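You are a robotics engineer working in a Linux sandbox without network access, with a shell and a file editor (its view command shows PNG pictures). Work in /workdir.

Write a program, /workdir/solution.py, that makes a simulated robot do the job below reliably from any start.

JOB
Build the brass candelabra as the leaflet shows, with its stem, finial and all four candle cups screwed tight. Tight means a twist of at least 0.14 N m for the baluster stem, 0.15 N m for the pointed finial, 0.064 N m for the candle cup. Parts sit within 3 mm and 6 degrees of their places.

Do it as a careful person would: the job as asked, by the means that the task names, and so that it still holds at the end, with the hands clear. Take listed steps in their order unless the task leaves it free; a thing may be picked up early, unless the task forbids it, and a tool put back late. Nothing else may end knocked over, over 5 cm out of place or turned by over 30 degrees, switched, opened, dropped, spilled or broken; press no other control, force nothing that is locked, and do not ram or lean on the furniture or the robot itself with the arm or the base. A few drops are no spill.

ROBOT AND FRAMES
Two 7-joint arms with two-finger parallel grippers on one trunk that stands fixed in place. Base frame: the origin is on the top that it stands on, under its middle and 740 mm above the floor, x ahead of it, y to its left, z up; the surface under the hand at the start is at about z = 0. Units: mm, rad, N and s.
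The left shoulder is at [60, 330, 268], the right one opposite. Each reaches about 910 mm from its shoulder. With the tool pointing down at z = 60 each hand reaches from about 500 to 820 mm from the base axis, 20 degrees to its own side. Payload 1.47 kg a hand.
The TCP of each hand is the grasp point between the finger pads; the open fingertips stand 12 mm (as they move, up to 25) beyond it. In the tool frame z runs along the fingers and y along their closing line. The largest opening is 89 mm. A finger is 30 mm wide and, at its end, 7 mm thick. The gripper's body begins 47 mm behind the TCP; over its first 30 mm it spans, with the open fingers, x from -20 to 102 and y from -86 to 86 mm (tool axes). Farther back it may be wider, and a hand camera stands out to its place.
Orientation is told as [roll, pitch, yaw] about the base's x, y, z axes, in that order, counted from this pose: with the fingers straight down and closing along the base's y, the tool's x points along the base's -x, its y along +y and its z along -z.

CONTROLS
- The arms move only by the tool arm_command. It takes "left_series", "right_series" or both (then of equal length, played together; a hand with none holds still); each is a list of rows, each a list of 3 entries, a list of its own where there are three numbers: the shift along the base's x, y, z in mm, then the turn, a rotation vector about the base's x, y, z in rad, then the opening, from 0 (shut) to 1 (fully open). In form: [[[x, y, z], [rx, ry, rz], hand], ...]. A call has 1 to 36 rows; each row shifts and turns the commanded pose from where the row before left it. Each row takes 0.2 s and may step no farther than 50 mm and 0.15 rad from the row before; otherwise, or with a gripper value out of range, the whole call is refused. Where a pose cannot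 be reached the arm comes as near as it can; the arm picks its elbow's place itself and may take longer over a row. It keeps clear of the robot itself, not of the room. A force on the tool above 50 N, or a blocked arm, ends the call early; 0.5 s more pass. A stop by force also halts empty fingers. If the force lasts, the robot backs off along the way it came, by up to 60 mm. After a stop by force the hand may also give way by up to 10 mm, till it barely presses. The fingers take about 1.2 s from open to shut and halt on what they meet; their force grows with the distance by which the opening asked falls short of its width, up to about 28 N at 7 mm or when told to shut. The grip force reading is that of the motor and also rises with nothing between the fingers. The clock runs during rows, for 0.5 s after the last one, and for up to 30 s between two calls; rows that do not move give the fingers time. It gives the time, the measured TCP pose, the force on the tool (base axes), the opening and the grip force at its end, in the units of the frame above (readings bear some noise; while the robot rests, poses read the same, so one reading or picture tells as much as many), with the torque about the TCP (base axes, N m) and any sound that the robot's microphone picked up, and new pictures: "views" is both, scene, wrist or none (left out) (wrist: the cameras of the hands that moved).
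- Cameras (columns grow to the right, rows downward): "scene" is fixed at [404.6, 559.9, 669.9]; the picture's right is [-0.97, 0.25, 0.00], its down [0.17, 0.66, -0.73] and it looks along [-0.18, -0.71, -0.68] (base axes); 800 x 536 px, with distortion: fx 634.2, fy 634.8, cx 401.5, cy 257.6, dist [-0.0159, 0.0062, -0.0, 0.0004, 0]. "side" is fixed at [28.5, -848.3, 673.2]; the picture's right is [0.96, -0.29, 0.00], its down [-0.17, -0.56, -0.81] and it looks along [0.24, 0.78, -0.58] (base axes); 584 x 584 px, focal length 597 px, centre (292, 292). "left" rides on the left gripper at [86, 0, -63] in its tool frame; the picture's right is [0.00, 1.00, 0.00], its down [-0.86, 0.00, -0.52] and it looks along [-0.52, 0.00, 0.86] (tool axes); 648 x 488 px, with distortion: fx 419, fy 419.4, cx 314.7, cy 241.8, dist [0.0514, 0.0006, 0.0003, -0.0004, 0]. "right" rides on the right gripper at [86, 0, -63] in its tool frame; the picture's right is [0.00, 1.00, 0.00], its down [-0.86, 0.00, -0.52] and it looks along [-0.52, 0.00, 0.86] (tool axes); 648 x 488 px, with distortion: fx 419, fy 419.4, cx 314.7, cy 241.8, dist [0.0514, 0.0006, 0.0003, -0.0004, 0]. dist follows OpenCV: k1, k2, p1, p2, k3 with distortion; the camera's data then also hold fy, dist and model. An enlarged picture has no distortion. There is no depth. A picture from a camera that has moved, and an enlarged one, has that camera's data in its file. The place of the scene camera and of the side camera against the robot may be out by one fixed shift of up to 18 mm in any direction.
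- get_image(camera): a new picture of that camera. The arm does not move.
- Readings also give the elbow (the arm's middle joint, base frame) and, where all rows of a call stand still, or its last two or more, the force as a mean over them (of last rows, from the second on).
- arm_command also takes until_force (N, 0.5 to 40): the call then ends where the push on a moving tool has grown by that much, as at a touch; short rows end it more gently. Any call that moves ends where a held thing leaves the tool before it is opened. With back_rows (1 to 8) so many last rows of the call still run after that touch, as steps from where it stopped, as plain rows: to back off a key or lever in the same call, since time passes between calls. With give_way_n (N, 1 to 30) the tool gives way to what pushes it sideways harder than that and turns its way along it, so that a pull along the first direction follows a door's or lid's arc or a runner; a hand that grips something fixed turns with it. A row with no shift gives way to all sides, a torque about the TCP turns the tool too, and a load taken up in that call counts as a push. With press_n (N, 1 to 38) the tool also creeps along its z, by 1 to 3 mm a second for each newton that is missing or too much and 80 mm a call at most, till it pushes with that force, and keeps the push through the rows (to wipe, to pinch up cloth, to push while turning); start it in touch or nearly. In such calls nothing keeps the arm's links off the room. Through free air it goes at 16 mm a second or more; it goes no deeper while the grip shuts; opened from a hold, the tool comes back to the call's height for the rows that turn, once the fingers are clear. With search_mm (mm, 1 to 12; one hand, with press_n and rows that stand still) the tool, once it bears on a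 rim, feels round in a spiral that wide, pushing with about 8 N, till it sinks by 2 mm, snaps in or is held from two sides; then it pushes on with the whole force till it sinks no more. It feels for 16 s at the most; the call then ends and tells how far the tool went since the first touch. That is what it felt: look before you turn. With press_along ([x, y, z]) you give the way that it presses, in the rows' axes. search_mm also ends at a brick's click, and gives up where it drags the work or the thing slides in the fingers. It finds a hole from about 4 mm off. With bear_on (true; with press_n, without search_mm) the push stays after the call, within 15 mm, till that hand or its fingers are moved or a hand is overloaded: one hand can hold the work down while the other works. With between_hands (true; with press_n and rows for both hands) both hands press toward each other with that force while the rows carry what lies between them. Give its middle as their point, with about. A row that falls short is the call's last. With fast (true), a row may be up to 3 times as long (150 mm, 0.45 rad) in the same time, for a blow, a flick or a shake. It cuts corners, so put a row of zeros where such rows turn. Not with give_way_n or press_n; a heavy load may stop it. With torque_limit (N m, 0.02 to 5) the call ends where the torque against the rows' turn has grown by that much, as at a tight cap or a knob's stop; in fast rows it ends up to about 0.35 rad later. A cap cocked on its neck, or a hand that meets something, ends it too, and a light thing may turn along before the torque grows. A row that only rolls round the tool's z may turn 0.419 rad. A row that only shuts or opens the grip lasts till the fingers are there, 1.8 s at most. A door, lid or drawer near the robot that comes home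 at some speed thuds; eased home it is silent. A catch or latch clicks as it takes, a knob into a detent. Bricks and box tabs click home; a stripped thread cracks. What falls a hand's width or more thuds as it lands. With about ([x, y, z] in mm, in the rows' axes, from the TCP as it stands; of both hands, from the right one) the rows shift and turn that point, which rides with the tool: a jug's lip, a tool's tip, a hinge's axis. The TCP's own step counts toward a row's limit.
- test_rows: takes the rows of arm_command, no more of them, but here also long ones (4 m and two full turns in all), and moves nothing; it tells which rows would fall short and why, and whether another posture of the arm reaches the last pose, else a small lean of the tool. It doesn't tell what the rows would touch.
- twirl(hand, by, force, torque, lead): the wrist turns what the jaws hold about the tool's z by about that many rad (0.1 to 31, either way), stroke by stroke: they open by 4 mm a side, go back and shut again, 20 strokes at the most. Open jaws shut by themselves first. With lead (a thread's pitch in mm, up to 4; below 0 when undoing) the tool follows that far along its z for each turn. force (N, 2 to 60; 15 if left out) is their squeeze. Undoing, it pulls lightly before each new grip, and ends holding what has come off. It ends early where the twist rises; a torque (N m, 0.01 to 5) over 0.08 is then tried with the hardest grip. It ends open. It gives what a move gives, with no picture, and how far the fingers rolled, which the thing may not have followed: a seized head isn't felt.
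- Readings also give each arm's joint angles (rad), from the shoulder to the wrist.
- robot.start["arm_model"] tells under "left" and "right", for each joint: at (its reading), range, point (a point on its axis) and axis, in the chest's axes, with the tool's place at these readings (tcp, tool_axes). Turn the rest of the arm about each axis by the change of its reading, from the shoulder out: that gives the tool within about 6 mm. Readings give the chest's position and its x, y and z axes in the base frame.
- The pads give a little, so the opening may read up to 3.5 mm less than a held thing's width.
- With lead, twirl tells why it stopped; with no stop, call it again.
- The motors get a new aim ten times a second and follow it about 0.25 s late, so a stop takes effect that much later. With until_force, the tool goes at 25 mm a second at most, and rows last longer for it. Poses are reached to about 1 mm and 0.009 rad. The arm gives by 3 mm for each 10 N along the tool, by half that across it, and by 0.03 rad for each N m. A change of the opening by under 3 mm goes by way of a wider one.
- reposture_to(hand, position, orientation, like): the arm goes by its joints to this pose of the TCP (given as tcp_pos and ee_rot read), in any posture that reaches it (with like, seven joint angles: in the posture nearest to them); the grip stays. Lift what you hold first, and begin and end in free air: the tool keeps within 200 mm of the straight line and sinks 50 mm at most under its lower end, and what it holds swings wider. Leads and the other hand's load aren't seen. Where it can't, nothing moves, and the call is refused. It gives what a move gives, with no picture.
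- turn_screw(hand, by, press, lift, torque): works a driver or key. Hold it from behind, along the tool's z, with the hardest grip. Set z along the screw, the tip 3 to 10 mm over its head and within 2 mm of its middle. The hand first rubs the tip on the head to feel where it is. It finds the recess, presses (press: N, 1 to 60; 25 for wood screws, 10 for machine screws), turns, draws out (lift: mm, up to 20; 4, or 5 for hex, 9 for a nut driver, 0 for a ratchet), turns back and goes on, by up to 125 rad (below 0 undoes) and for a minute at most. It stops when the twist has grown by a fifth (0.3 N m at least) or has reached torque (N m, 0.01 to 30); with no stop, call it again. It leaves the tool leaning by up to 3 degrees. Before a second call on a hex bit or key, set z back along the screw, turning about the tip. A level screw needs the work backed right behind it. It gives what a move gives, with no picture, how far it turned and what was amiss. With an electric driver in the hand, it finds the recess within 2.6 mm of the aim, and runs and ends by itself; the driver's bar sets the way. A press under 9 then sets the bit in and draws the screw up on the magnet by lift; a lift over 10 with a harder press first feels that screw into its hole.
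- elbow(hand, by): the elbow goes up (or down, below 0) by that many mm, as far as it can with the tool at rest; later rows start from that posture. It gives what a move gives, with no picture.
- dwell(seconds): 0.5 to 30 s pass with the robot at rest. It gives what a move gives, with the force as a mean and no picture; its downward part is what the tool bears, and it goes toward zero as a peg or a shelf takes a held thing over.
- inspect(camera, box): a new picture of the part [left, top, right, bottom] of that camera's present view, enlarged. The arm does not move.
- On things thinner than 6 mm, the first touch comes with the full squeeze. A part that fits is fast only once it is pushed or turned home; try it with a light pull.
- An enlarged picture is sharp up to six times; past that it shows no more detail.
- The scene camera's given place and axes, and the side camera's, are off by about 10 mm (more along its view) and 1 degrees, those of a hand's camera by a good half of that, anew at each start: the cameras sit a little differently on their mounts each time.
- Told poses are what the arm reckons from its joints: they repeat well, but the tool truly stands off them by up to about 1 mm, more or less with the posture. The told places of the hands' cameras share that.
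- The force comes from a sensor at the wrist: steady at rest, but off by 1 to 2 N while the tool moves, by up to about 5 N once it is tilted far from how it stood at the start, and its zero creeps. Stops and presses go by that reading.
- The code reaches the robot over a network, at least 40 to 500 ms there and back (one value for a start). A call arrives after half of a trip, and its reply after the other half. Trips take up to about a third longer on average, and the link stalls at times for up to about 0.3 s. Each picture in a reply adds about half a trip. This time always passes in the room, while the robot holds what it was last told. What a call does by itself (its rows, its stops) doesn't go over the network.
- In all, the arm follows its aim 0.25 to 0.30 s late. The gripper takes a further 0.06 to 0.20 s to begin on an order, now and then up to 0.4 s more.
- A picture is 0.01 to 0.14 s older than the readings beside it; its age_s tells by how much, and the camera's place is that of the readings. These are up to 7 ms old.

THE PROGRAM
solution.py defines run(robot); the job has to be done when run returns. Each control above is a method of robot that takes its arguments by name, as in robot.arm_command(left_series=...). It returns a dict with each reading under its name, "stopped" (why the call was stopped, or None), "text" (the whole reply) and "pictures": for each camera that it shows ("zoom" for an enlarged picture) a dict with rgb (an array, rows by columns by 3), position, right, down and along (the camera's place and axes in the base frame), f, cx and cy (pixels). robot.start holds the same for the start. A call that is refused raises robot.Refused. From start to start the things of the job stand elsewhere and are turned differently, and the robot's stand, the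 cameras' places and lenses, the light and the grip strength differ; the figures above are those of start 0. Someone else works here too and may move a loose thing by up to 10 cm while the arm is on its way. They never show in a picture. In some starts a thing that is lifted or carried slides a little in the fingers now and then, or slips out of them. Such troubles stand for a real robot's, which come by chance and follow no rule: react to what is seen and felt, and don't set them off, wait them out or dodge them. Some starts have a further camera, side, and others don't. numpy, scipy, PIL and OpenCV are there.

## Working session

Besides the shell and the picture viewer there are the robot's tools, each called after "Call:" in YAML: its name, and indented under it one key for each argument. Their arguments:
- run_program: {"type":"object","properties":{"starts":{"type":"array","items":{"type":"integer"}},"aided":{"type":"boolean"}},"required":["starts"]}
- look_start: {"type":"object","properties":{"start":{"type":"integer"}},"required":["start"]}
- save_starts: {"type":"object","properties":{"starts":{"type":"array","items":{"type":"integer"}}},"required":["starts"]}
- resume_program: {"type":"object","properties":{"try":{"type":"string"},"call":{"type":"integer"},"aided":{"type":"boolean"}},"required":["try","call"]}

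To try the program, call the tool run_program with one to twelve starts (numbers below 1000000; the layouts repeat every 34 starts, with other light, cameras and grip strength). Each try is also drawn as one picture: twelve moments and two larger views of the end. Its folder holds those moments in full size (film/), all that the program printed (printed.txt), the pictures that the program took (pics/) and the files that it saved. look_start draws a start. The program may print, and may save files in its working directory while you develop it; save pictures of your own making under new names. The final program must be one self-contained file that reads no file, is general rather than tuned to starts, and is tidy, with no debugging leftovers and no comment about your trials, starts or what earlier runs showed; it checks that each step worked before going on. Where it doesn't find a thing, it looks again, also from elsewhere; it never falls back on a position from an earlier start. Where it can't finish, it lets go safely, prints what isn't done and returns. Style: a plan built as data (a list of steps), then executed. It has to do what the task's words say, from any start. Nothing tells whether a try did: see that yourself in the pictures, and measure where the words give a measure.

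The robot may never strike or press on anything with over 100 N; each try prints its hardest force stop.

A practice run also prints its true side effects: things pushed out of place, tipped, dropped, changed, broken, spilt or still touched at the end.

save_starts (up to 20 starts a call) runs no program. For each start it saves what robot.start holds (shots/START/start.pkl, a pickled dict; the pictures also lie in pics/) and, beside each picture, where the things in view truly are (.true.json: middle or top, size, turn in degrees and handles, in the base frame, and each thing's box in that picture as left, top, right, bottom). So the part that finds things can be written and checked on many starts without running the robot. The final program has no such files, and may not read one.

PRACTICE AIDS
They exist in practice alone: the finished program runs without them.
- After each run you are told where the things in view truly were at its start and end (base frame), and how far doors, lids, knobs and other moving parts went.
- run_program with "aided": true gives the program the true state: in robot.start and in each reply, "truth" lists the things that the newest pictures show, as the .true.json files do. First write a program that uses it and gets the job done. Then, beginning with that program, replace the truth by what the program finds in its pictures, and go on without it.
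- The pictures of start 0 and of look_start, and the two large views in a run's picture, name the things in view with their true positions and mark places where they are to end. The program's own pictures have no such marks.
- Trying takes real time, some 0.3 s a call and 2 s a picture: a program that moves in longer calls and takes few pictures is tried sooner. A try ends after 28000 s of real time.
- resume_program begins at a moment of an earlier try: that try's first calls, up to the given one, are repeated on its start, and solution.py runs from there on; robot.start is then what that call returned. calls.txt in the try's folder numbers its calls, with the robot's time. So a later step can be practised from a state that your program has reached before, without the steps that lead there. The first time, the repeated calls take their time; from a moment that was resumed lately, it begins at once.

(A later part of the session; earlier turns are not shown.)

```bash
cd /workdir; cat src/l_build.py; cat dev/hooks.py; cat dev/lg.sh
```

```text
# ---------------------------------------------------------------- building

@dataclass(frozen=True)
class Joint:
    """How a part joins its host."""
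    host: str
    seats: list  # the part's poses in the host's frame
    depth: float  # how far it goes down over the stud or into the hole
    pitch: float = 0.0
    turns: float = 0.0
    twist: float = 0.0  # N m that count as tight
    press: float = 0.0  # N with which the foot is held down meanwhile


JOINTS = {
    "stem": Joint("foot", [pose(33.7 * Z)], 14.3, pitch=1.25, turns=4.6, twist=0.14, press=6),
    "hub": Joint("stem", [pose(105.2 * Z)], 29.8),
    "finial": Joint("hub", [pose(18 * Z)], 11.8, pitch=1.0, turns=5.8, twist=0.15, press=6),
    "arm": Joint("hub", [pose(HOLE_CIRCLE * quarter @ X + Z, quarter) for quarter in QUARTERS], 17.0),
    "pan": Joint("arm", [pose((ARM_REACH, 0, 46))], 12.0),
    "cup": Joint("arm", [pose((ARM_REACH, 0, 47.3))], 10.7, pitch=1.0, turns=3.0, twist=0.064, press=3),
}
TIPS = (HOLE_CIRCLE + ARM_REACH) * np.array([quarter @ X for quarter in QUARTERS])
IN_THE_WAY = {"stem": 0, "hub": 90, "finial": 90, "arm": 135, "pan": 160, "cup": 160}  # nearer to the site, a part would be shut in
PROBES = [np.zeros(3)] + [radius * turn(Z * (k + 0.3) * 2 * np.pi / count) @ X for radius, count in ((1.2, 5), (2.4, 9)) for k in range(count)]
GIVE = np.array([0.15, 0.15, 0.3])  # mm for each N


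class Builder(Handler):
    """The steps of the plan."""

    def site_costs(self, places):
        """How much trouble it would be to build at each place."""
        tips = places[:, None, None] + np.array([TIPS @ turn(Z * by).T for by in STEPS_ROUND[:6]])[..., :2]
        costs = cramped(tips).sum(2).min(1) + 8 * ramp(150 - self.ground.at(self.ground.elbow_room, places), 0, 40)
        for part in self.loose():
            if part.kind != "foot":
                beyond = {"pan": 90, "cup": 90, "arm": 45}.get(part.kind, 0)
                costs += np.min([ramp(apart(places, hand.chain.shoulder) + beyond, 610, 660)
                                 + (not 200 < apart(part.centre, hand.chain.shoulder) < 700) for hand in self.hands], 0)
                costs += (1.5 if part.kind == "arm" else 1) * (apart(places, part.centre) < IN_THE_WAY[part.kind])
        return costs

    def choose_site(self):
        """Takes the foot's own place for the site, unless another one is clearly better."""
        foot, places = self.the("foot"), self.ground.places[::3, ::3].reshape(-1, 2)
        places = places[(self.ground.at(self.ground.room, places) > 66) & (apart(places, foot.centre) < 400)]
        places = np.r_[[foot.centre[:2]], places]
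        crowd = sum(cKDTree(part.skin[:, :2]).query(places)[0] < 68 for part in self.loose() if part is not foot)
        costs = self.site_costs(places)
        costs[1:] += 1.5 + apart(places[1:], foot.centre) / 200 + crowd[1:] + 5 * (foot.tilt > 0.1)
        costs[0] += 100 * (foot.tilt > 0.1)
        self.site = places[costs.argmin()]
        if not self.planner(foot).transfer(self.hands, foot, Goal(spun(pose((*self.site, 100))), lambda grasp, tools: True)):
            self.site = places[0]
        note("SITE", foot.centre, costs[0], self.site, costs.min())  # DEV

    def clear_site(self):
        """Sets aside the parts that the candelabra would shut in."""
        moves = apart(self.the("foot").centre, self.site) > 5
        for part in sorted(self.loose(), key=lambda part: -part.centre[2]):
            if part.kind != "foot" and (apart(part.centre, self.site) < IN_THE_WAY[part.kind]
                                        or moves and apart(part.skin, self.site).min() < 68):
                self.uncover(part)
                self.set_aside(part)

    def stand_foot(self):
        """Brings the foot to the site, carrying it just over what lies between."""
        foot = self.the("foot")
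        if apart(foot.centre, self.site) > 5 and not foot.mounted:
            self.uncover(foot)
            goal = Goal(spun(pose((*self.site, 0))), lambda grasp, tools: lean_of(tools) < 1.1)
            hand = self.plan_and_pick(foot, goal)
            if hand:
                planner, load = self.planner(foot), apply(hand.hold, foot.shape.skin)
                target = pose((*self.site, 0), upended(foot.frame, Z))
                for height in (20, 40, 65, 95):
                    way = [shifted(frame, (height - frame[2, 3]) * Z) @ inverse(hand.hold) for frame in (foot.frame, target)]
                    if planner.follow(hand, *way, hand.joints, float(hand.gap), load)[1] < 9 and hand.can_move(*way):
                        hand.way_out = []
                        hand.go(*way, step=15)
                        self.check_grasp(hand)
                        break
                else:
                    target = self.carry(hand, goal).goal
                self.lower_and_release(hand, target)
        foot.mounted, self.site = True, foot.centre[:2]

    def the(self, kind):
        """The part of a kind that is to be dealt with next."""
        parts = self.loose(kind) or self.mounted(kind)[:COUNTS[kind] == 1]
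        if not parts:
            raise Lost(f"no {kind} is to be seen")
        return min(parts, key=lambda part: 0 if self.site is None else apart(part.centre, self.site))

    def seats(self, kind):
        """The hosts of the parts of this kind, each with the pose that such a part is to have."""
        return [(host, host.frame @ seat) for host in self.mounted(JOINTS[kind].host) for seat in JOINTS[kind].seats]

    def free_seats(self, kind):
        return [(host, seat) for host, seat in self.seats(kind)
                if all(apart(part.frame[:3, 3], seat[:3, 3]) > 12 for part in self.mounted(kind))]

    def seat_of(self, part):
        seat = min((seat for _, seat in self.seats(part.kind)), key=lambda seat: apart(seat[:3, 3], part.frame[:3, 3]))
        return pose(seat[:3, 3], upended(seat if part.kind == "arm" else part.frame, Z))

    def seat_goal(self, kind):
        joint, frames = JOINTS[kind], [pose(seat[:3, 3], upended(seat, Z)) for _, seat in self.free_seats(kind)]
        frames = frames if kind == "arm" else [frame for seat in frames for frame in spun(seat)]
        costs = np.array([cramped(apply(frame, TIPS)).sum() if kind == "hub" else 0 for frame in frames])
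        lean = 0.12 if joint.pitch else 0.9
        return Goal(frames, lambda grasp, tools: grasp.pinch.firm & (lean_of(tools) < lean), costs - costs.min(), joint.depth)

    def locate_host(self, hand, host, point):
        """Looks closely at a part of the candelabra, and lets the others follow what is seen."""
        views = self.look(hand, (point + host.centre) / 2, 0.55 * host.shape.span + 14)
        slack = (4, 4, 2, 1.5, 1.5, 4) if host.kind == "arm" else (4, 4, 1.5, 0.1, 0.1, 10)
        seen = self.refit(host, views, slack, reach=(8, 4, 2, 1))
        if seen.support < FOUND:
            raise Lost(f"the {host.kind} is not where it was")
        if host.kind == "arm":
            axis = self.mounted("hub")[0].centre
            self.move_candelabra(by=bearing(turn(-Z * bearing(point - axis)) @ (apply(seen.frame, ARM_REACH * X + 46 * Z) - axis)))
            self.move_candelabra((seen.frame - host.frame)[:3, 3] * [1, 1, 0])
        else:
            self.move_candelabra((seen.frame - host.frame)[:3, 3] * [1, 1, 0])
            if host.kind == "hub":
                by = bearing(host.frame[:3, :3].T @ seen.frame[:3, 0])
                self.move_candelabra(by=(by + np.pi / 4) % (np.pi / 2) - np.pi / 4)
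                seen.frame[:3, :3] = host.frame[:3, :3]
        host.frame = seen.frame

    def insert(self, hand, goal):
        """Brings the part in the hand over its stud or into its hole, as far as it goes without turning."""
        part, joint = hand.held, JOINTS[hand.held.kind]
        aim = self.carry(hand, goal).goal[:3, 3]

        def nearest_seat():
            return min(self.free_seats(part.kind), key=lambda entry: apart(entry[1][:3, 3], aim))

        for probes in (PROBES[:6], PROBES):
            self.locate_host(hand, nearest_seat()[0], aim)
            seat = nearest_seat()[1]
            seat = pose(seat[:3, 3], upended(seat if part.kind == "arm" else part.frame, Z))
            end = seat @ inverse(hand.hold)
            if np.isinf(self.planner(part).crowding(end, float(hand.gap))):
                raise Setback(f"the hand has no room at the seat of the {part.kind}")
            hand.go(shifted(end, (joint.depth + 15) * Z), step=20)
            for probe in probes:
                if self.sink(hand, shifted(end, probe), joint):
                    part.mounted = True
                    return
            hand.go(shifted(end, (joint.depth + 55) * Z), step=15, settle=1)
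            self.check_grasp(hand)
        raise Setback(f"the {part.kind} does not go on")

    def sink(self, hand, end, joint):
        """Lowers the part towards its seat, giving way where it rubs; tells whether it got there."""
        start = shifted(end, (joint.depth + 2.5) * Z)
        hand.go(shifted(hand.tool, max(0, (start - hand.tool)[2, 3]) * Z), start, step=5, settle=1)
        hand.go(start, settle=2)
        rest, stop = hand.force, joint.pitch * joint.turns
        for guard in (4, 5, 7, 9):
            aside = GIVE * (hand.force - rest) * [1, 1, 0]
            hand.command([(aside, np.zeros(3))] + [(-1.5 * Z, np.zeros(3))] * int((hand.tool - end)[2, 3] / 1.5 + 3), until_force=guard)
            left = (hand.tool - end)[2, 3]
            note("SINK", left.round(1), hand.force - rest, (hand.tool - end)[:2, 3])  # DEV
            if left < stop + 2 or (left > joint.depth - 2 and guard > 4):
                break
        return left < stop + 3

    def screw(self, hand, part, turns):
        """Turns the part in the hand by about so many turns and on till it is tight, then lets go."""
        joint, turned_by, top = JOINTS[part.kind], 0.0, hand.tool[2, 3]
        hand.held, part.checked = None, False
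        while not part.tight and turned_by < (joint.turns + 2.5) * 2 * np.pi:
            if hand.roll_room(1) < 1.2:
                self.regrip(hand, hand.roll_room(-1) - 0.35, top - joint.pitch * min(turns, turned_by / (2 * np.pi)))
            free_run = (turns - 0.35) * 2 * np.pi - turned_by
            by = min(hand.roll_room(1) - 0.35, free_run if free_run > 0.4 else 3)
            ran = hand.roll(by, step=0.41 if free_run > 0.4 else 0.1, axis=-Z, press_n=4, torque_limit=joint.twist + 0.02)
            turned_by += by
            note("STROKE", round(turned_by / 2 / np.pi, 2), hand.tool[:3, 3], hand.force, hand.torque)  # DEV
            if not ran:
                self.regrip(hand, max(0.2, 2 - hand.roll_room(1)), top - joint.pitch * min(turns, turned_by / (2 * np.pi)))
                part.tight = self.tighten(hand, joint)
        hand.set_gap(hand.pinch.width + 14)
        if not part.tight:
            raise Setback(f"the {part.kind} does not get tight")

    def regrip(self, hand, back, height):
        """Opens the fingers, rolls back and shuts them again at this height."""
        hand.set_gap(hand.pinch.width + 10)
        hand.roll(-back, axis=-Z, lift=height + 1 - hand.tool[2, 3])
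        rest = hand.force
        hand.set_gap(0)
        if abs(hand.gap - hand.pinch.width) > 4.5:
            hand.set_gap(hand.pinch.width + 14)
            raise Setback("the part is no longer between the fingers")
        hand.command([(GIVE * (hand.force - rest) * [1, 1, 0], np.zeros(3))])

    def tighten(self, hand, joint):
        """Turns on in small steps till the twist stays well above what is asked; tells whether it did."""
        rest, twists, aim = hand.torque[2], [0.0], 2 * joint.twist
        hand.command([Hand.STILL] * 4, press_n=joint.press)
        for _ in range(20):
            hand.command([(np.zeros(3), -Z * np.clip((aim - twists[-1]) / 3, 0.025, 0.07)), Hand.STILL, Hand.STILL])
            twists.append(hand.torque[2] - rest)
            note("TWIST", round(twists[-1], 2), hand.force)  # DEV
            if min(twists[-2:]) > 0.85 * aim or min(twists[-4:]) > joint.twist + 0.04:
                return True
        return np.median(twists[-6:]) > joint.twist + 0.02

    def check_seat(self, hand, part):
        """Looks whether a part that has been let go sits as it should; if it is off its seat, it counts as loose again."""
        joint, seat = JOINTS[part.kind], self.seat_of(part)
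        views = self.look(hand, apply(seat, part.shape.middle), 0.55 * part.shape.span + 18)
        slack, fits = (4, 4, 3, 2, 2, 4 if part.kind == "arm" else 10), []
        for share in (0, 0.5, 1):
            part.frame = shifted(seat, share * joint.depth * Z)
            fits.append(self.refit(part, views, slack, reach=(6, 3, 1.5, 1)))
        seen = max(fits, key=lambda seen: seen.support)
        off = (seen.frame - seat)[:3, 3]
        note("SEAT", part.kind, off, round(np.degrees(seen.tilt), 1), round(seen.support, 2))  # DEV
        part.frame = seen.frame if seen.support > FOUND else seat
        if seen.support > FOUND and abs(off[2] - 0.5) < 2.7 + (joint.depth if joint.pitch else 0) and seen.tilt < 0.09:
            part.tight &= off[2] < 3
            if part.kind in ("stem", "hub", "finial"):
                part.frame = pose(seat[:3, 3] + off[2] * Z * (off[2] > 3), upended(seen.frame, Z))
                self.move_candelabra(off * [1, 1, 0])
        elif not part.tight:
            part.mounted = False
            raise (Setback if seen.support > FOUND else Lost)(f"the {part.kind} does not sit in its place")
        part.checked = True

    def back_off(self, hand, part):
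        hand.go(shifted(hand.tool, (JOINTS[part.kind].depth + 55) * Z), step=15, settle=1)
        self.check_seat(hand, part)

    def mount(self, kind, count):
        """Puts a part on the candelabra, so that it has so many of that kind, and screws it tight if it has a thread."""
        joint = JOINTS[kind]
        if len(self.mounted(kind)) < count:
            part, goal = self.the(kind), self.seat_goal(kind)
            hand = self.take(part, goal)
            self.insert(hand, goal)
            if joint.pitch and lean_of(hand.tool) < 0.05 and apart(hand.tool[:3, 3], part.frame[:3, 3]) < 2.5:
                self.screw(hand, part, joint.turns)
            else:
                hand.let_go(Grasp(None, hand.pinch).gap)
            self.back_off(hand, part)
        for part in self.mounted(kind):
            if not part.checked or (joint.pitch and not part.tight):
                self.revisit(part)

    def revisit(self, part):
        """Goes back to a part on the candelabra, to check its seat and to turn it till it is tight."""
        joint, pinch = JOINTS[part.kind], PINCHES[part.kind][0]
        grasp = Grasp(tool_down(pinch.point + (fingertip(pinch.width) - pinch.depth) * Z, 0), pinch)
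        goal = Goal(spun(pose(self.seat_of(part)[:3, 3])), lambda grasp, tools: True, depth=joint.depth)
        routes = [self.planner(part).bring(hand, part, grasp, goal) for hand in self.hands]
        for route in sorted(filter(None, routes), key=lambda route: route.cost):
            hand = route.hand
            hand.opening = grasp.gap / FULL_GAP
            if self.enter(route):
                self.check_seat(hand, part)
                if joint.pitch and not part.tight:
                    self.grip(hand, part, pose(part.frame[:3, 3], route.goal[:3, :3]) @ grasp.tool, pinch)
                    self.screw(hand, part, max(0, (part.frame - self.seat_of(part))[2, 3] / joint.pitch - 1.5))
                    self.back_off(hand, part)
                    if not part.tight:
                        raise Setback(f"the {part.kind} is not screwed home")
                return
        raise Setback(f"there is no way to the {part.kind}")

    def free_hands(self):
        """Sets down what the hands hold and takes them up."""
        for hand in sorted(self.hands, key=lambda hand: hand.presents):
            if hand.held:
                hand.presents = False
                self.set_down(hand)
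            elif hand.opening == 0:
                hand.set_gap(hand.gap + 14)
            self.rise(hand)

    def withdraw(self):
        for hand in self.hands:
            self.park(hand)

    def perform(self, action, *arguments):
        """Does one step of the plan, starting it anew after a setback; tells whether it is done."""
        for _ in range(TRIES):
            try:
                self.free_hands()
                if self.stale and action != "make_room":
                    self.take_stock()
                getattr(self, action)(*arguments)
                return True
            except (Setback, self.robot.Refused) as setback:
                print(f"{action}{arguments}: {setback}")
                note("SETBACK", action, arguments, setback)  # DEV
                self.stale |= isinstance(setback, Lost)
        return False


TRIES = 8
PLAN = [
    ("make_room",),
    ("choose_site",),
    ("clear_site",),
    ("stand_foot",),
    ("mount", "stem", 1),
    ("mount", "hub", 1),
    ("mount", "finial", 1),
    *[("mount", kind, count) for kind in ("arm", "pan", "cup") for count in (1, 2, 3, 4)],
    ("withdraw",),
]


def run(robot):
    builder = Builder(robot)
    for number, step in enumerate(PLAN):
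        note("STEP", step)  # DEV
        if not builder.perform(*step):
            builder.perform("withdraw")
            print("Not done:", *PLAN[number:-1])
            return
    print("The candelabra is built.")

# ---- dev hooks
import os, pickle, time, traceback
np.set_printoptions(precision=2,suppress=True,linewidth=200)
DEBUG=None
class _D: log=None; t=0; calls=0; t0=time.time(); n=0; surveys=0
def note(*a):
    if _D.log is None: _D.log=open('log.txt','w')
    print(f"[{_D.t:.0f}s c{_D.calls} r{time.time()-_D.t0:.0f}]",*a,file=_D.log,flush=True)
def trace(hand,r):
    _D.t=r['t']; extra=[l[:150] for l in r['text'].split('\n') if not l.startswith(('left_','right_','chest','t:'))] if _D.calls else []
    note('  .',hand.side[0],r[hand.side+'_tcp_pos'],np.array(r[hand.side+'_ee_rot']),'F',r[hand.side+'_force'],'T',r[hand.side+'_wrist_torque'],'g',r[hand.side+'_finger_gap'],'q',hand.joints,*extra)
def describe(x):
    if isinstance(x,Transfer): return f"{x.part.kind} {x.part.centre.round()} tilt {np.degrees(x.part.tilt):.0f} pinch {PINCHES[x.part.kind].index(x.grasp.pinch)} cost {x.cost:.1f} fetch {describe(x.fetch)} bring {describe(x.bring)}"
    return f"{x.hand.side[0]}{x.end[:3,3].round()} lean {np.degrees(lean_of(x.end)):.0f} c{x.cost:.1f}"
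def keep(bench,views):
    note('STOCK',len(bench.parts),[(p.kind,p.centre.round().astype(int).tolist(),int(np.degrees(p.tilt)),round(p.support,2)) for p in bench.loose()])
    pickle.dump(dict(parts=[(p.kind,p.frame,p.support,p.mounted) for p in bench.parts],ground=bench.ground.__dict__,
        lens={h.side:h.lens.__dict__ for h in bench.hands},views=[dict(v.__dict__,rgb=cv2.imencode('.jpg',v.rgb,[1,95])[1],lens='left' if v.lens is bench.hands[0].lens else 'right') for v in views]),open(f'stock{_D.surveys}.pkl','wb')); _D.surveys+=1
def record(part,seen,views,tag='fit',axes=np.eye(3)):
    _D.n+=1; d=(seen.centre-part.centre)@axes; w=np.degrees(rotation_vector(seen.frame[:3,:3]@part.frame[:3,:3].T))@axes
    note(tag.upper(),_D.n,part.kind,'at',seen.frame[:3,3],'moved',d,w,'support',round(seen.support,2))
    os.makedirs('fits',exist_ok=True); ims=[]
    for v in views[:2]:
        im=v.rgb.copy(); p,a,o=visible_edges(part.shape,seen.frame,v)
        for uv in (v.project(p) if len(p) else []): cv2.circle(im,tuple((uv*8).round().astype(int).tolist()),8,(255,0,0),-1,cv2.LINE_AA,3)
        ims.append(cv2.resize(im,(648,488)))
    if ims: cv2.imwrite(f'fits/{_D.n:03d}_{tag}_{part.kind}.jpg',np.hstack(ims)[:,:,::-1])
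    pickle.dump(dict(kind=part.kind,guess=part.frame,seen=seen.frame,axes=axes,views=[dict(v.__dict__,rgb=cv2.imencode('.jpg',v.rgb,[1,95])[1],screens=np.float16(v.screens),load=np.float16(v.load),lens=dict(mount=v.lens.mount,table_tint=v.lens.table_tint)) for v in views]),open(f'fits/{_D.n:03d}.pkl','wb'))
class _Count:
    def __init__(s,r): s._r=r; s.start=r.start; s.Refused=r.Refused
    def __getattr__(s,k):
        f=getattr(s._r,k)
        def g(**a):
            _D.calls+=1
            return f(**a)
        return g
_run=run
def run(robot):
    try: _run(_Count(robot))
    except Exception: note(traceback.format_exc()); raise
#!/bin/bash
# lg.sh RUN FROMCALL TOCALL [raw]
f=/workdir/runs/$1/log.txt
python3 - "$f" "$2" "$3" "$4" <<'PY'
import sys,re
f,a,b,raw=sys.argv[1:5]
for l in open(f):
    m=re.match(r'\[(\d+)s c(\d+) r\d+\] (.*)',l)
    if not m: print(l.rstrip()); continue
    t,c,x=m.groups()
    if not int(a)<=int(c)<=int(b) or x.startswith('test every'): continue
    if x.startswith('  .'):
        if not raw: continue
        if raw!='q': x=re.sub(r" q \[[^\]]*?(\S+?) *\]",r" q7 \1",x)
        x=x.replace(', ',' ').replace('stopped in row','STOP')
    elif not raw and x.startswith(('TWIST','STROKE')): continue
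    print(t,'c'+c,re.sub(r' +',' ',x).replace('[ ','[').replace(' ]',']')[:260])
PY
```

```bash
cd /workdir; cat src/f_find.py src/e_fit.py src/c_kin.py
```

```text
# ---------------------------------------------------------------- finding the parts

WORK_AREA = np.array([[-40, -500], [680, 660]])
COUNTS = {"foot": 1, "stem": 1, "pan": 4, "hub": 1, "finial": 1, "cup": 4, "arm": 4}
USUAL_RATING = {"foot": 0.056, "stem": 0.125, "pan": 0.082, "hub": 0.072, "finial": 0.2, "cup": 0.125, "arm": 0.14}
PEG_TOP = 16.0


def laid_flat(view, image, height, step):
    """The image as it falls on a level plane over the work area, in cells of `step` mm (x down, y across)."""
    camera = inverse(view.camera)
    to_camera = np.c_[step * camera[:3, 1], step * camera[:3, 0], apply(camera, np.r_[WORK_AREA[0], height])]
    scale = image.shape[1] / view.size[0]
    to_pixels = np.r_[np.c_[np.diag(view.focal) * scale, (view.centre + 0.5) * scale - 0.5], [Z]] @ to_camera
    size = (np.diff(WORK_AREA, axis=0)[0, ::-1] // step).astype(int)
    return cv2.warpPerspective(image, to_pixels, size, flags=cv2.INTER_LINEAR | cv2.WARP_INVERSE_MAP)


class BrassVolume:
    """For every small cell over the table, the share of the views that see brass through it."""

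    STEP, LOW = 2.0, np.r_[WORK_AREA[0], -6]

    def __init__(self, views):
        votes = []
        for view in views:
            brass = cv2.morphologyEx(view.brass(), cv2.MORPH_CLOSE, np.ones((3, 3)))
            weight = (0.5 + 0.5 * np.maximum(brass, view.table())) * view.lens.beside_fingers
            votes.append(np.uint8(255 * np.dstack([brass * weight, weight])))
        levels = []
        for height in np.arange(self.LOW[2], 150, self.STEP):
            total = sum(laid_flat(view, vote, height, self.STEP).astype(np.uint16) for view, vote in zip(views, votes))
            levels.append(np.uint8(total[..., 0] * np.float32(250) / (total[..., 1] + 130)))
        self.cells = np.stack(levels, -1)

    def at(self, points):
        index = np.moveaxis((points - np.float32(self.LOW)) / self.STEP + 0.5, -1, 0).astype(np.intp)
        return self.cells.ravel()[np.ravel_multi_index(index, self.cells.shape, mode="clip")] / np.float32(250)

    def seeds(self):
        return np.argwhere(self.cells[::2, ::2, ::2] > 120) * 2 * self.STEP + self.LOW

    def erase(self, shape, frame):
        """Takes a part that has been found out of the volume."""
        seeds = np.argwhere(self.cells > 60)
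        seeds = seeds[np.linalg.norm(seeds * self.STEP + self.LOW - apply(frame, shape.middle), axis=1) < shape.span]
        explained = shape.distance(apply(inverse(frame), seeds * self.STEP + self.LOW)) < 3
        self.cells[tuple(seeds[explained].T)] = 60

    def match(self, shape, rotations, positions, count):
        """How well each pose fits: brass inside the shape and none just outside it."""
        scores = []
        probes = np.float32([shape.inside[:count], shape.outside[:count]]).reshape(-1, 3)
        for i in range(0, len(positions), 2000):
            points = probes @ np.float32(rotations[i:i + 2000]).transpose(0, 2, 1) + np.float32(positions[i:i + 2000, None])
            values = self.at(points).reshape(len(points), 2, -1).mean(2)
            sunk = np.maximum(-points[:, :points.shape[1] // 2, 2].min(1) - 2, 0)
            scores.append(values[:, 0] - values[:, 1] - 0.02 * sunk)
        return np.concatenate(scores)

    def climb(self, shape, frame, freedom, random):
        """Improves a pose by random trials; freedom scales the three shifts and the three turns."""
        centre, rotation = apply(frame, shape.middle), frame[:3, :3]
        for size in np.geomspace(3, 0.6, 7):
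            trials = random.normal(size=(60, 6)) * freedom * size * np.r_[1, 1, 1, [3 / shape.span] * 3]
            trials[0] = 0
            rotations = turn(trials[:, 3:]) @ rotation
            scores = self.match(shape, rotations, centre + trials[:, :3] - rotations @ shape.middle, 300)
            best = trials[np.argsort(-scores)[:5]].mean(0)
            centre, rotation = centre + best[:3], turn(best[3:]) @ rotation
        return float(scores.max()), pose(centre - rotation @ shape.middle, rotation)

    def upright_poses(self, kind):
        seeds = self.seeds()
        spots = np.unique(seeds[seeds[:, 2] < 40, :2], axis=0)
        positions = np.concatenate([np.c_[spots, np.full(len(spots), z)] for z in ((0, PEG_TOP) if kind == "pan" else (0,))])
        return np.broadcast_to(np.eye(3), (len(positions), 3, 3)), positions

    def tumbled_poses(self, kind, random):
        """For the cells that stand out most in each patch of the table, the turns that suit them best."""
        shape, seeds = SHAPES[kind], self.seeds()
        seeds = seeds[(seeds[:, 2] > 0) & (seeds[:, 2] < 60)]
        ring = 0.6 * shape.girth * np.array([turn(Z * k * np.pi / 4) @ X for k in range(8)])
        standing_out = self.at(seeds) - self.at(seeds[:, None] + ring).mean(1)
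        seeds = seeds[np.argsort(-standing_out)[:np.sum(standing_out > 0.1)]]
        patch = seeds[:, :2] // 16 @ [1, 1000]
        seeds = seeds[np.sort(np.concatenate([np.flatnonzero(patch == label)[:6] for label in np.unique(patch)] + [[]]).astype(int))[:900]]
        turns = Rotation.random(4000 if kind == "arm" else 400, rng=random).as_matrix()
        probes = np.float32((shape.inside[:16] - shape.heart) @ turns.transpose(0, 2, 1))
        best = np.array([np.argsort(-self.at(probes + np.float32(seed)).sum(1))[:30] for seed in seeds], int).ravel()
        return turns[best], np.repeat(seeds, 30, 0) - turns[best] @ shape.heart

    def candidates(self, kind, upright, wanted):
        """The best distinct poses for a kind of part, standing upright or lying anyhow, with their scores."""
        shape, random = SHAPES[kind], np.random.default_rng(0)
        rotations, positions = self.upright_poses(kind) if upright else self.tumbled_poses(kind, random)
        if not len(positions):
            return []
        freedom = np.array([1, 1, 0, 0, 0, 0] if upright else [1] * 6)
        best = distinct(kind, self.match(shape, rotations, positions, 100), rotations, positions, 14, wanted * (2 if upright else 8))
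        scores, frames = map(np.array, zip(*(self.climb(shape, pose(positions[i], rotations[i]), freedom, random) for i in best)))
        return [(scores[i], frames[i]) for i in distinct(kind, scores, frames[:, :3, :3], frames[:, :3, 3], 10, wanted)]


def distinct(kind, scores, rotations, positions, spacing, count):
    """The numbers of the best poses, leaving out those that are much like a better one."""
    marks = np.array([(0, 0, 0), (ARM_REACH, 0, 58), (55, 0, 4)] if kind == "arm" else [(0, 0, 0), (0, 0, max(SHAPES[kind].height, 30))])
    marks = marks @ rotations.transpose(0, 2, 1) + positions[:, None]
    left, chosen = np.argsort(-scores), []
    while len(left) and len(chosen) < count:
        chosen.append(left[0])
        left = left[np.linalg.norm(marks[left] - marks[left[0]], axis=2).max(1) > spacing]
    return chosen


@dataclass(eq=False)
class Part:
    kind: str
    frame: np.ndarray
    support: float = 0.0
    mounted: bool = False
    tight: bool = False
    checked: bool = False  # seen in its seat since it was last let go

    @property
    def shape(self):
        return SHAPES[self.kind]

    @property
    def centre(self):
        return apply(self.frame, self.shape.middle)

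    @property
    def skin(self):
        return apply(self.frame, self.shape.skin)

    @property
    def tilt(self):
        return angle(self.frame[:3, 2], Z)

    def overlaps(self, other):
        if length(self.centre - other.centre) > (self.shape.span + other.shape.span) / 2:
            return False
        return any((first.shape.distance(apply(inverse(first.frame), second.skin)) < 1.5).mean() > 0.22
                   for first, second in ((self, other), (other, self)))


def views_of(part, views):
    """Cut-outs of up to eight views that show the part clear of the fingers, the closest first."""
    probes = part.skin[:20, None]
    shown = [view for view in views if view.sees(probes).all() and view.sample(view.lens.beside_fingers, probes).min() > 0.5]
    shown.sort(key=lambda view: -view.pixels_per_mm(part.centre))
    return [view.cropped(part.centre, 0.8 * part.shape.span + 10) for view in shown[:8]]


def best_fit(kind, frame, views, slack, **options):
    """Fits a part to the views, trying several turns where its holes or scallops make that matter."""
    repeat, tries = {"hub": (np.pi / 2, 5), "pan": (np.pi / 6, 2)}.get(kind, (0, 1))
    starts = [frame @ pose(rotation=turn(Z * repeat * k / tries)) for k in range(tries)]
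    frame, support = max((fit(SHAPES[kind], start, views, slack, **options) for start in starts), key=lambda fitted: fitted[1])
    return Part(kind, shifted(frame, max(0, -apply(frame, SHAPES[kind].points)[:, 2].min()) * Z), support)


def find_parts(views, wanted, known=()):
    """Looks in the views for so many parts of each kind, apart from the known ones; the plainest are taken first."""
    volume, found = BrassVolume(views), []
    for part in known:
        volume.erase(part.shape, part.frame)
    for (upright, needed), kind in itertools.product(((True, 0.55), (False, 0.6), (False, 0.55), (True, 0.4), (False, 0.4)), wanted):
        missing = wanted[kind] - sum(part.kind == kind for part in found)
        if not missing or (upright and kind == "arm"):
            continue
        rated = []
        for score, frame in volume.candidates(kind, upright, missing + 3):
            slack = (2, 2, 1, 0.1, 0.1, 10) if upright else (2, 2, 3, 5, 5, 5)
            part = best_fit(kind, frame, views_of(Part(kind, frame), views), slack, reach=(4, 2), play=0.6)
            rated.append((score * part.support / USUAL_RATING[kind], part))
        for rating, part in sorted(rated, key=lambda entry: -entry[0]):
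            if DEBUG is not None:  # DEV
                DEBUG.append((rating, part))  # DEV
            if missing and rating > needed and not any(part.overlaps(other) for other in [*known, *found]):
                found.append(part)
                volume.erase(part.shape, part.frame)
                missing -= 1
    return found

# ---------------------------------------------------------------- fitting a shape to the edges in pictures

def visible_edges(shape, frame, view):
    """Points on the edges that the view shows, the direction across each, and which of them are outlines."""
    eye = apply(inverse(frame), view.camera[:3, 3])
    middle, along, left, right = shape.edges.transpose(1, 0, 2)
    sight = unit(eye - middle)
    facing = np.c_[(left * sight).sum(1), (right * sight).sum(1)]
    outline = facing[:, 0] * facing[:, 1] < 0
    shown = outline | (shape.sharp & (facing > 0).all(1))
    middle, along, sight, outward = middle[shown], along[shown], sight[shown], (left + right)[shown]
    across = np.where(shape.sharp[shown, None], np.cross(along, sight), outward - sight * (outward * sight).sum(1)[:, None])
    across = unit(across) * np.where((across * outward).sum(1) < 0, -1, 1)[:, None]
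    points = apply(frame, middle)

    cell = 1.6 * view.pixels_per_mm(frame[:3, 3])
    everything = np.concatenate([points, apply(frame, shape.points - 1.7 * shape.normals), view.screens])
    cells = np.clip(view.project(everything), 0, view.size) // cell @ [1, view.size[0] // cell + 1]
    cells, depth = cells.astype(int), np.linalg.norm(everything - view.camera[:3, 3], axis=1)
    nearest, count = np.full(cells.max() + 1, np.inf), len(points)
    np.minimum.at(nearest, cells[count:], depth[count:])
    keep = np.flatnonzero((depth[:count] < nearest[cells[:count]] + 4) & view.sees(points))
    keep = keep[np.unique((middle[keep] // 1.5).astype(int), axis=0, return_index=True)[1]]
    return points[keep], across[keep] @ frame[:3, :3].T, outline[shown][keep]


def edge_marks(view, image, points, across, outline, reach):
    """The strongest changes met across each edge point: how far off they are (mm), and how strong (0 to 1)."""
    step = max(1 / view.pixels_per_mm(points[0]), reach / 30)
    offsets = np.arange(-int(reach / step) - 4, int(reach / step) + 5) * step
    sideways = np.cross(across, unit(points - view.camera[:3, 3]))
    lines = points[:, None] + offsets[:, None] * across[:, None]
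    profile = np.mean([view.sample(image, lines + shift * sideways[:, None]) for shift in (-0.5, -0.17, 0.17, 0.5)], 0)
    slope = np.linalg.norm(ndimage.gaussian_filter1d(profile[..., :3], 1.0, axis=1, order=1), axis=2)
    drop = np.roll(profile[..., 3], 3, 1) - np.roll(profile[..., 3], -3, 1)
    drop = np.where(outline[:, None], np.maximum(drop, 0), np.maximum(np.abs(drop), 0.25))
    before, after = np.roll(slope, 1, 1), np.roll(slope, -1, 1)
    strength = (slope > before) * (slope >= after) * slope ** 2 / (slope ** 2 + 0.012 ** 2) * (0.15 + 0.85 * drop)
    strength[:, :3] = strength[:, -3:] = 0
    place = offsets + step * (after - before) / (2 * np.maximum(2 * slope - before - after, 1e-9))
    best = np.argsort(-strength, axis=1)[:, :4]
    return np.take_along_axis(place, best, 1), np.take_along_axis(strength, best, 1)


def edge_image(view):
    return np.dstack([np.sqrt(view.rgb / np.float32(255)), view.brass()])


def fit(shape, frame, views, slack, axes=np.eye(3), reach=(5, 2, 1), play=0.3):
    """Moves a shape onto its edges in the views; gives its pose and the share of its edges that were found.

    slack: how far it may shift along (mm) and turn about (degrees) the axes; play: how far a view may be off (mm).
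    """
    images = [edge_image(view) for view in views]
    stiffness = 1 / np.r_[slack[:3], np.radians(slack[3:]), np.full(2 * len(views), play)] ** 2
    moved, support = np.zeros(len(stiffness)), 0.0
    for width in reach:
        centre, rows, marks = apply(frame, shape.middle), [], []
        for k, (view, image) in enumerate(zip(views, images)):
            points, across, outline = visible_edges(shape, frame, view)
            if len(points) > 10:
                row = np.zeros((len(points), len(stiffness)))
                row[:, :6] = np.c_[across @ axes, np.cross(points - centre, across) @ axes]
                row[:, 6 + 2 * k:8 + 2 * k] = across @ view.camera[:3, :2]
                rows.append(row)
                marks.append(edge_marks(view, image, points, across, outline, width + play))
        if not rows:
            return frame, 0.0
        rows, (places, strengths) = np.concatenate(rows), np.concatenate(marks, 1)
        change = np.r_[np.zeros(6), moved[6:]]
        moved[6:] = 0
        for blur in np.geomspace(width / 2, max(width / 5, play * 0.7), 12):
            pull = strengths * np.exp(-0.5 * ((places - (rows @ change)[:, None]) / blur) ** 2)
            weight = pull / (pull.sum(1, keepdims=True) + 0.3) / (3 * blur) ** 2
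            normal = rows.T @ (rows * weight.sum(1, keepdims=True)) + np.diag(stiffness)
            change = np.linalg.solve(normal, rows.T @ (weight * places).sum(1) - stiffness * moved)
        moved += change
        frame = shifted(turned(frame, axes @ change[3:6], centre), axes @ change[:3])
        support = float(pull.max(1).mean())
    return frame, support


# ---------------------------------------------------------------- kinematics

class Chain:
    """Forward and inverse kinematics of one arm, for many poses at once."""

    def __init__(self, start, side):
        model, chest = start["arm_model"][side], np.array(start["chest position"])
        self.at, self.limits = np.array(model["at"]), np.array(model["range"]).T
        self.points, self.axes = np.array(model["point"]) + chest, unit(np.array(model["axis"]))
        self.tool = pose(np.array(model["tcp"]) + chest, nearest_rotation(np.array(model["tool_axes"]).T))
        self.cross = np.array([np.cross(np.eye(3), axis) for axis in self.axes])
        self.shoulder = self.points[0]

    def forward(self, joints):
        """Tool poses, and the point and axis of every joint."""
        count = len(joints)
        rotation, origin = np.tile(np.eye(3), (count, 1, 1)), np.zeros((count, 3))
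        points, axes = np.empty((count, 7, 3)), np.empty((count, 7, 3))
        for i, cross in enumerate(self.cross):
            points[:, i], axes[:, i] = rotation @ self.points[i] + origin, rotation @ self.axes[i]
            by = (joints[:, i] - self.at[i])[:, None, None]
            rotation = rotation @ (np.eye(3) + np.sin(by) * cross + (1 - np.cos(by)) * (cross @ cross))
            origin = points[:, i] - rotation @ self.points[i]
        frames = np.tile(np.eye(4), (count, 1, 1))
        frames[:, :3, :3], frames[:, :3, 3] = rotation, origin
        return frames @ self.tool, points, axes

    def solve(self, frames, seeds, steps=20):
        """Newton's method from the seeds, whose third joint is kept; gives the joints and whether each pose was reached."""
        joints = np.array(seeds, float)
        for _ in range(steps):
            tools, points, axes = self.forward(joints)
            error = np.c_[(frames[:, :3, 3] - tools[:, :3, 3]) / 300,
                          rotation_vector(frames[:, :3, :3] @ tools[:, :3, :3].transpose(0, 2, 1))]
            jacobian = np.concatenate([np.cross(axes, tools[:, None, :3, 3] - points) / 300, axes], 2)
            jacobian[:, 2] = 0
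            if np.abs(error).max() < 1e-3:
                break
            normal = jacobian.transpose(0, 2, 1) @ jacobian + 2e-4 * np.eye(6)
            change = (jacobian @ np.linalg.solve(normal, error[..., None]))[..., 0]
            joints += change / np.maximum(1, np.abs(change).max(1, keepdims=True) / 0.5)
            joints[:, 0::2] = (joints[:, 0::2] + np.pi) % (2 * np.pi) - np.pi
        inside = ((joints > self.limits[0] + 0.06) & (joints < self.limits[1] - 0.06)).all(1)
        return joints, inside & (np.abs(error).max(1) < 2e-3)

    def strain(self, joints):
        """How awkward postures are: the plain one has the elbow up and the wrist unturned."""
        margin = np.minimum(joints - self.limits[0], self.limits[1] - joints)
        return (0.6 * np.abs(joints[:, 2]) + 0.5 * np.abs(joints[:, 4])
                + 4 * np.maximum(0, 0.35 - margin).sum(1) + 2 * np.maximum(0, joints[:, 3] - 2.6))

    def solve_anew(self, frames):
        """Several postures for each pose, from seeds with the elbow and the wrist set differently, and which of them reach it."""
        wrists = frames[:, :3, 3] - 220 * frames[:, :3, 2] - self.shoulder
        seeds = np.tile([[-0.7 * elbow, 0, elbow, 1.3, wrist, bend, 0.0] for elbow, wrist, bend in
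                         ((0, 0, 1.2), (0, 1.5, 1), (0, -1.5, 1), (0, 0, -1), (0.7, 0, 1.2), (-0.7, 0, 1.2))], (len(frames), 1, 1))
        seeds[..., 0] += self.axes[0, 2] * np.arctan2(wrists[:, 1], wrists[:, 0])[:, None]
        frames, seeds, shape = np.repeat(frames, seeds.shape[1], 0), seeds.reshape(-1, 7), seeds.shape
        tools, _, axes = self.forward(seeds)
        seeds[:, 6] = np.arctan2((np.cross(tools[:, :3, 0], frames[:, :3, 0]) * axes[:, 6]).sum(1), (tools * frames)[:, :3, 0].sum(1))
        joints, reached = self.solve(frames, seeds)
        return joints.reshape(shape), reached.reshape(shape[:2])

    def posture(self, frame):
        """The least awkward posture that reaches a pose."""
        joints, reached = self.solve_anew(frame[None])
        return joints[0, np.argmin(self.strain(joints[0]) + 100 * ~reached[0])]

    def links(self, joints):
        """Centres of balls that fill the arm's links, for each posture."""
        _, points, axes = self.forward(joints)
        forearm = axes[:, 4] * np.sign(((points[:, 3] - points[:, 4]) * axes[:, 4]).sum(1))[:, None]
        corners = [points[:, 1], points[:, 2], points[:, 3], points[:, 4] + 260 * forearm, points[:, 4], points[:, 6]]
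        return np.stack([a + share * (b - a) for (a, b), count in zip(itertools.pairwise(corners), (5, 1, 2, 5, 2))
                         for share in np.arange(1, count + 1) / count], 1)
```

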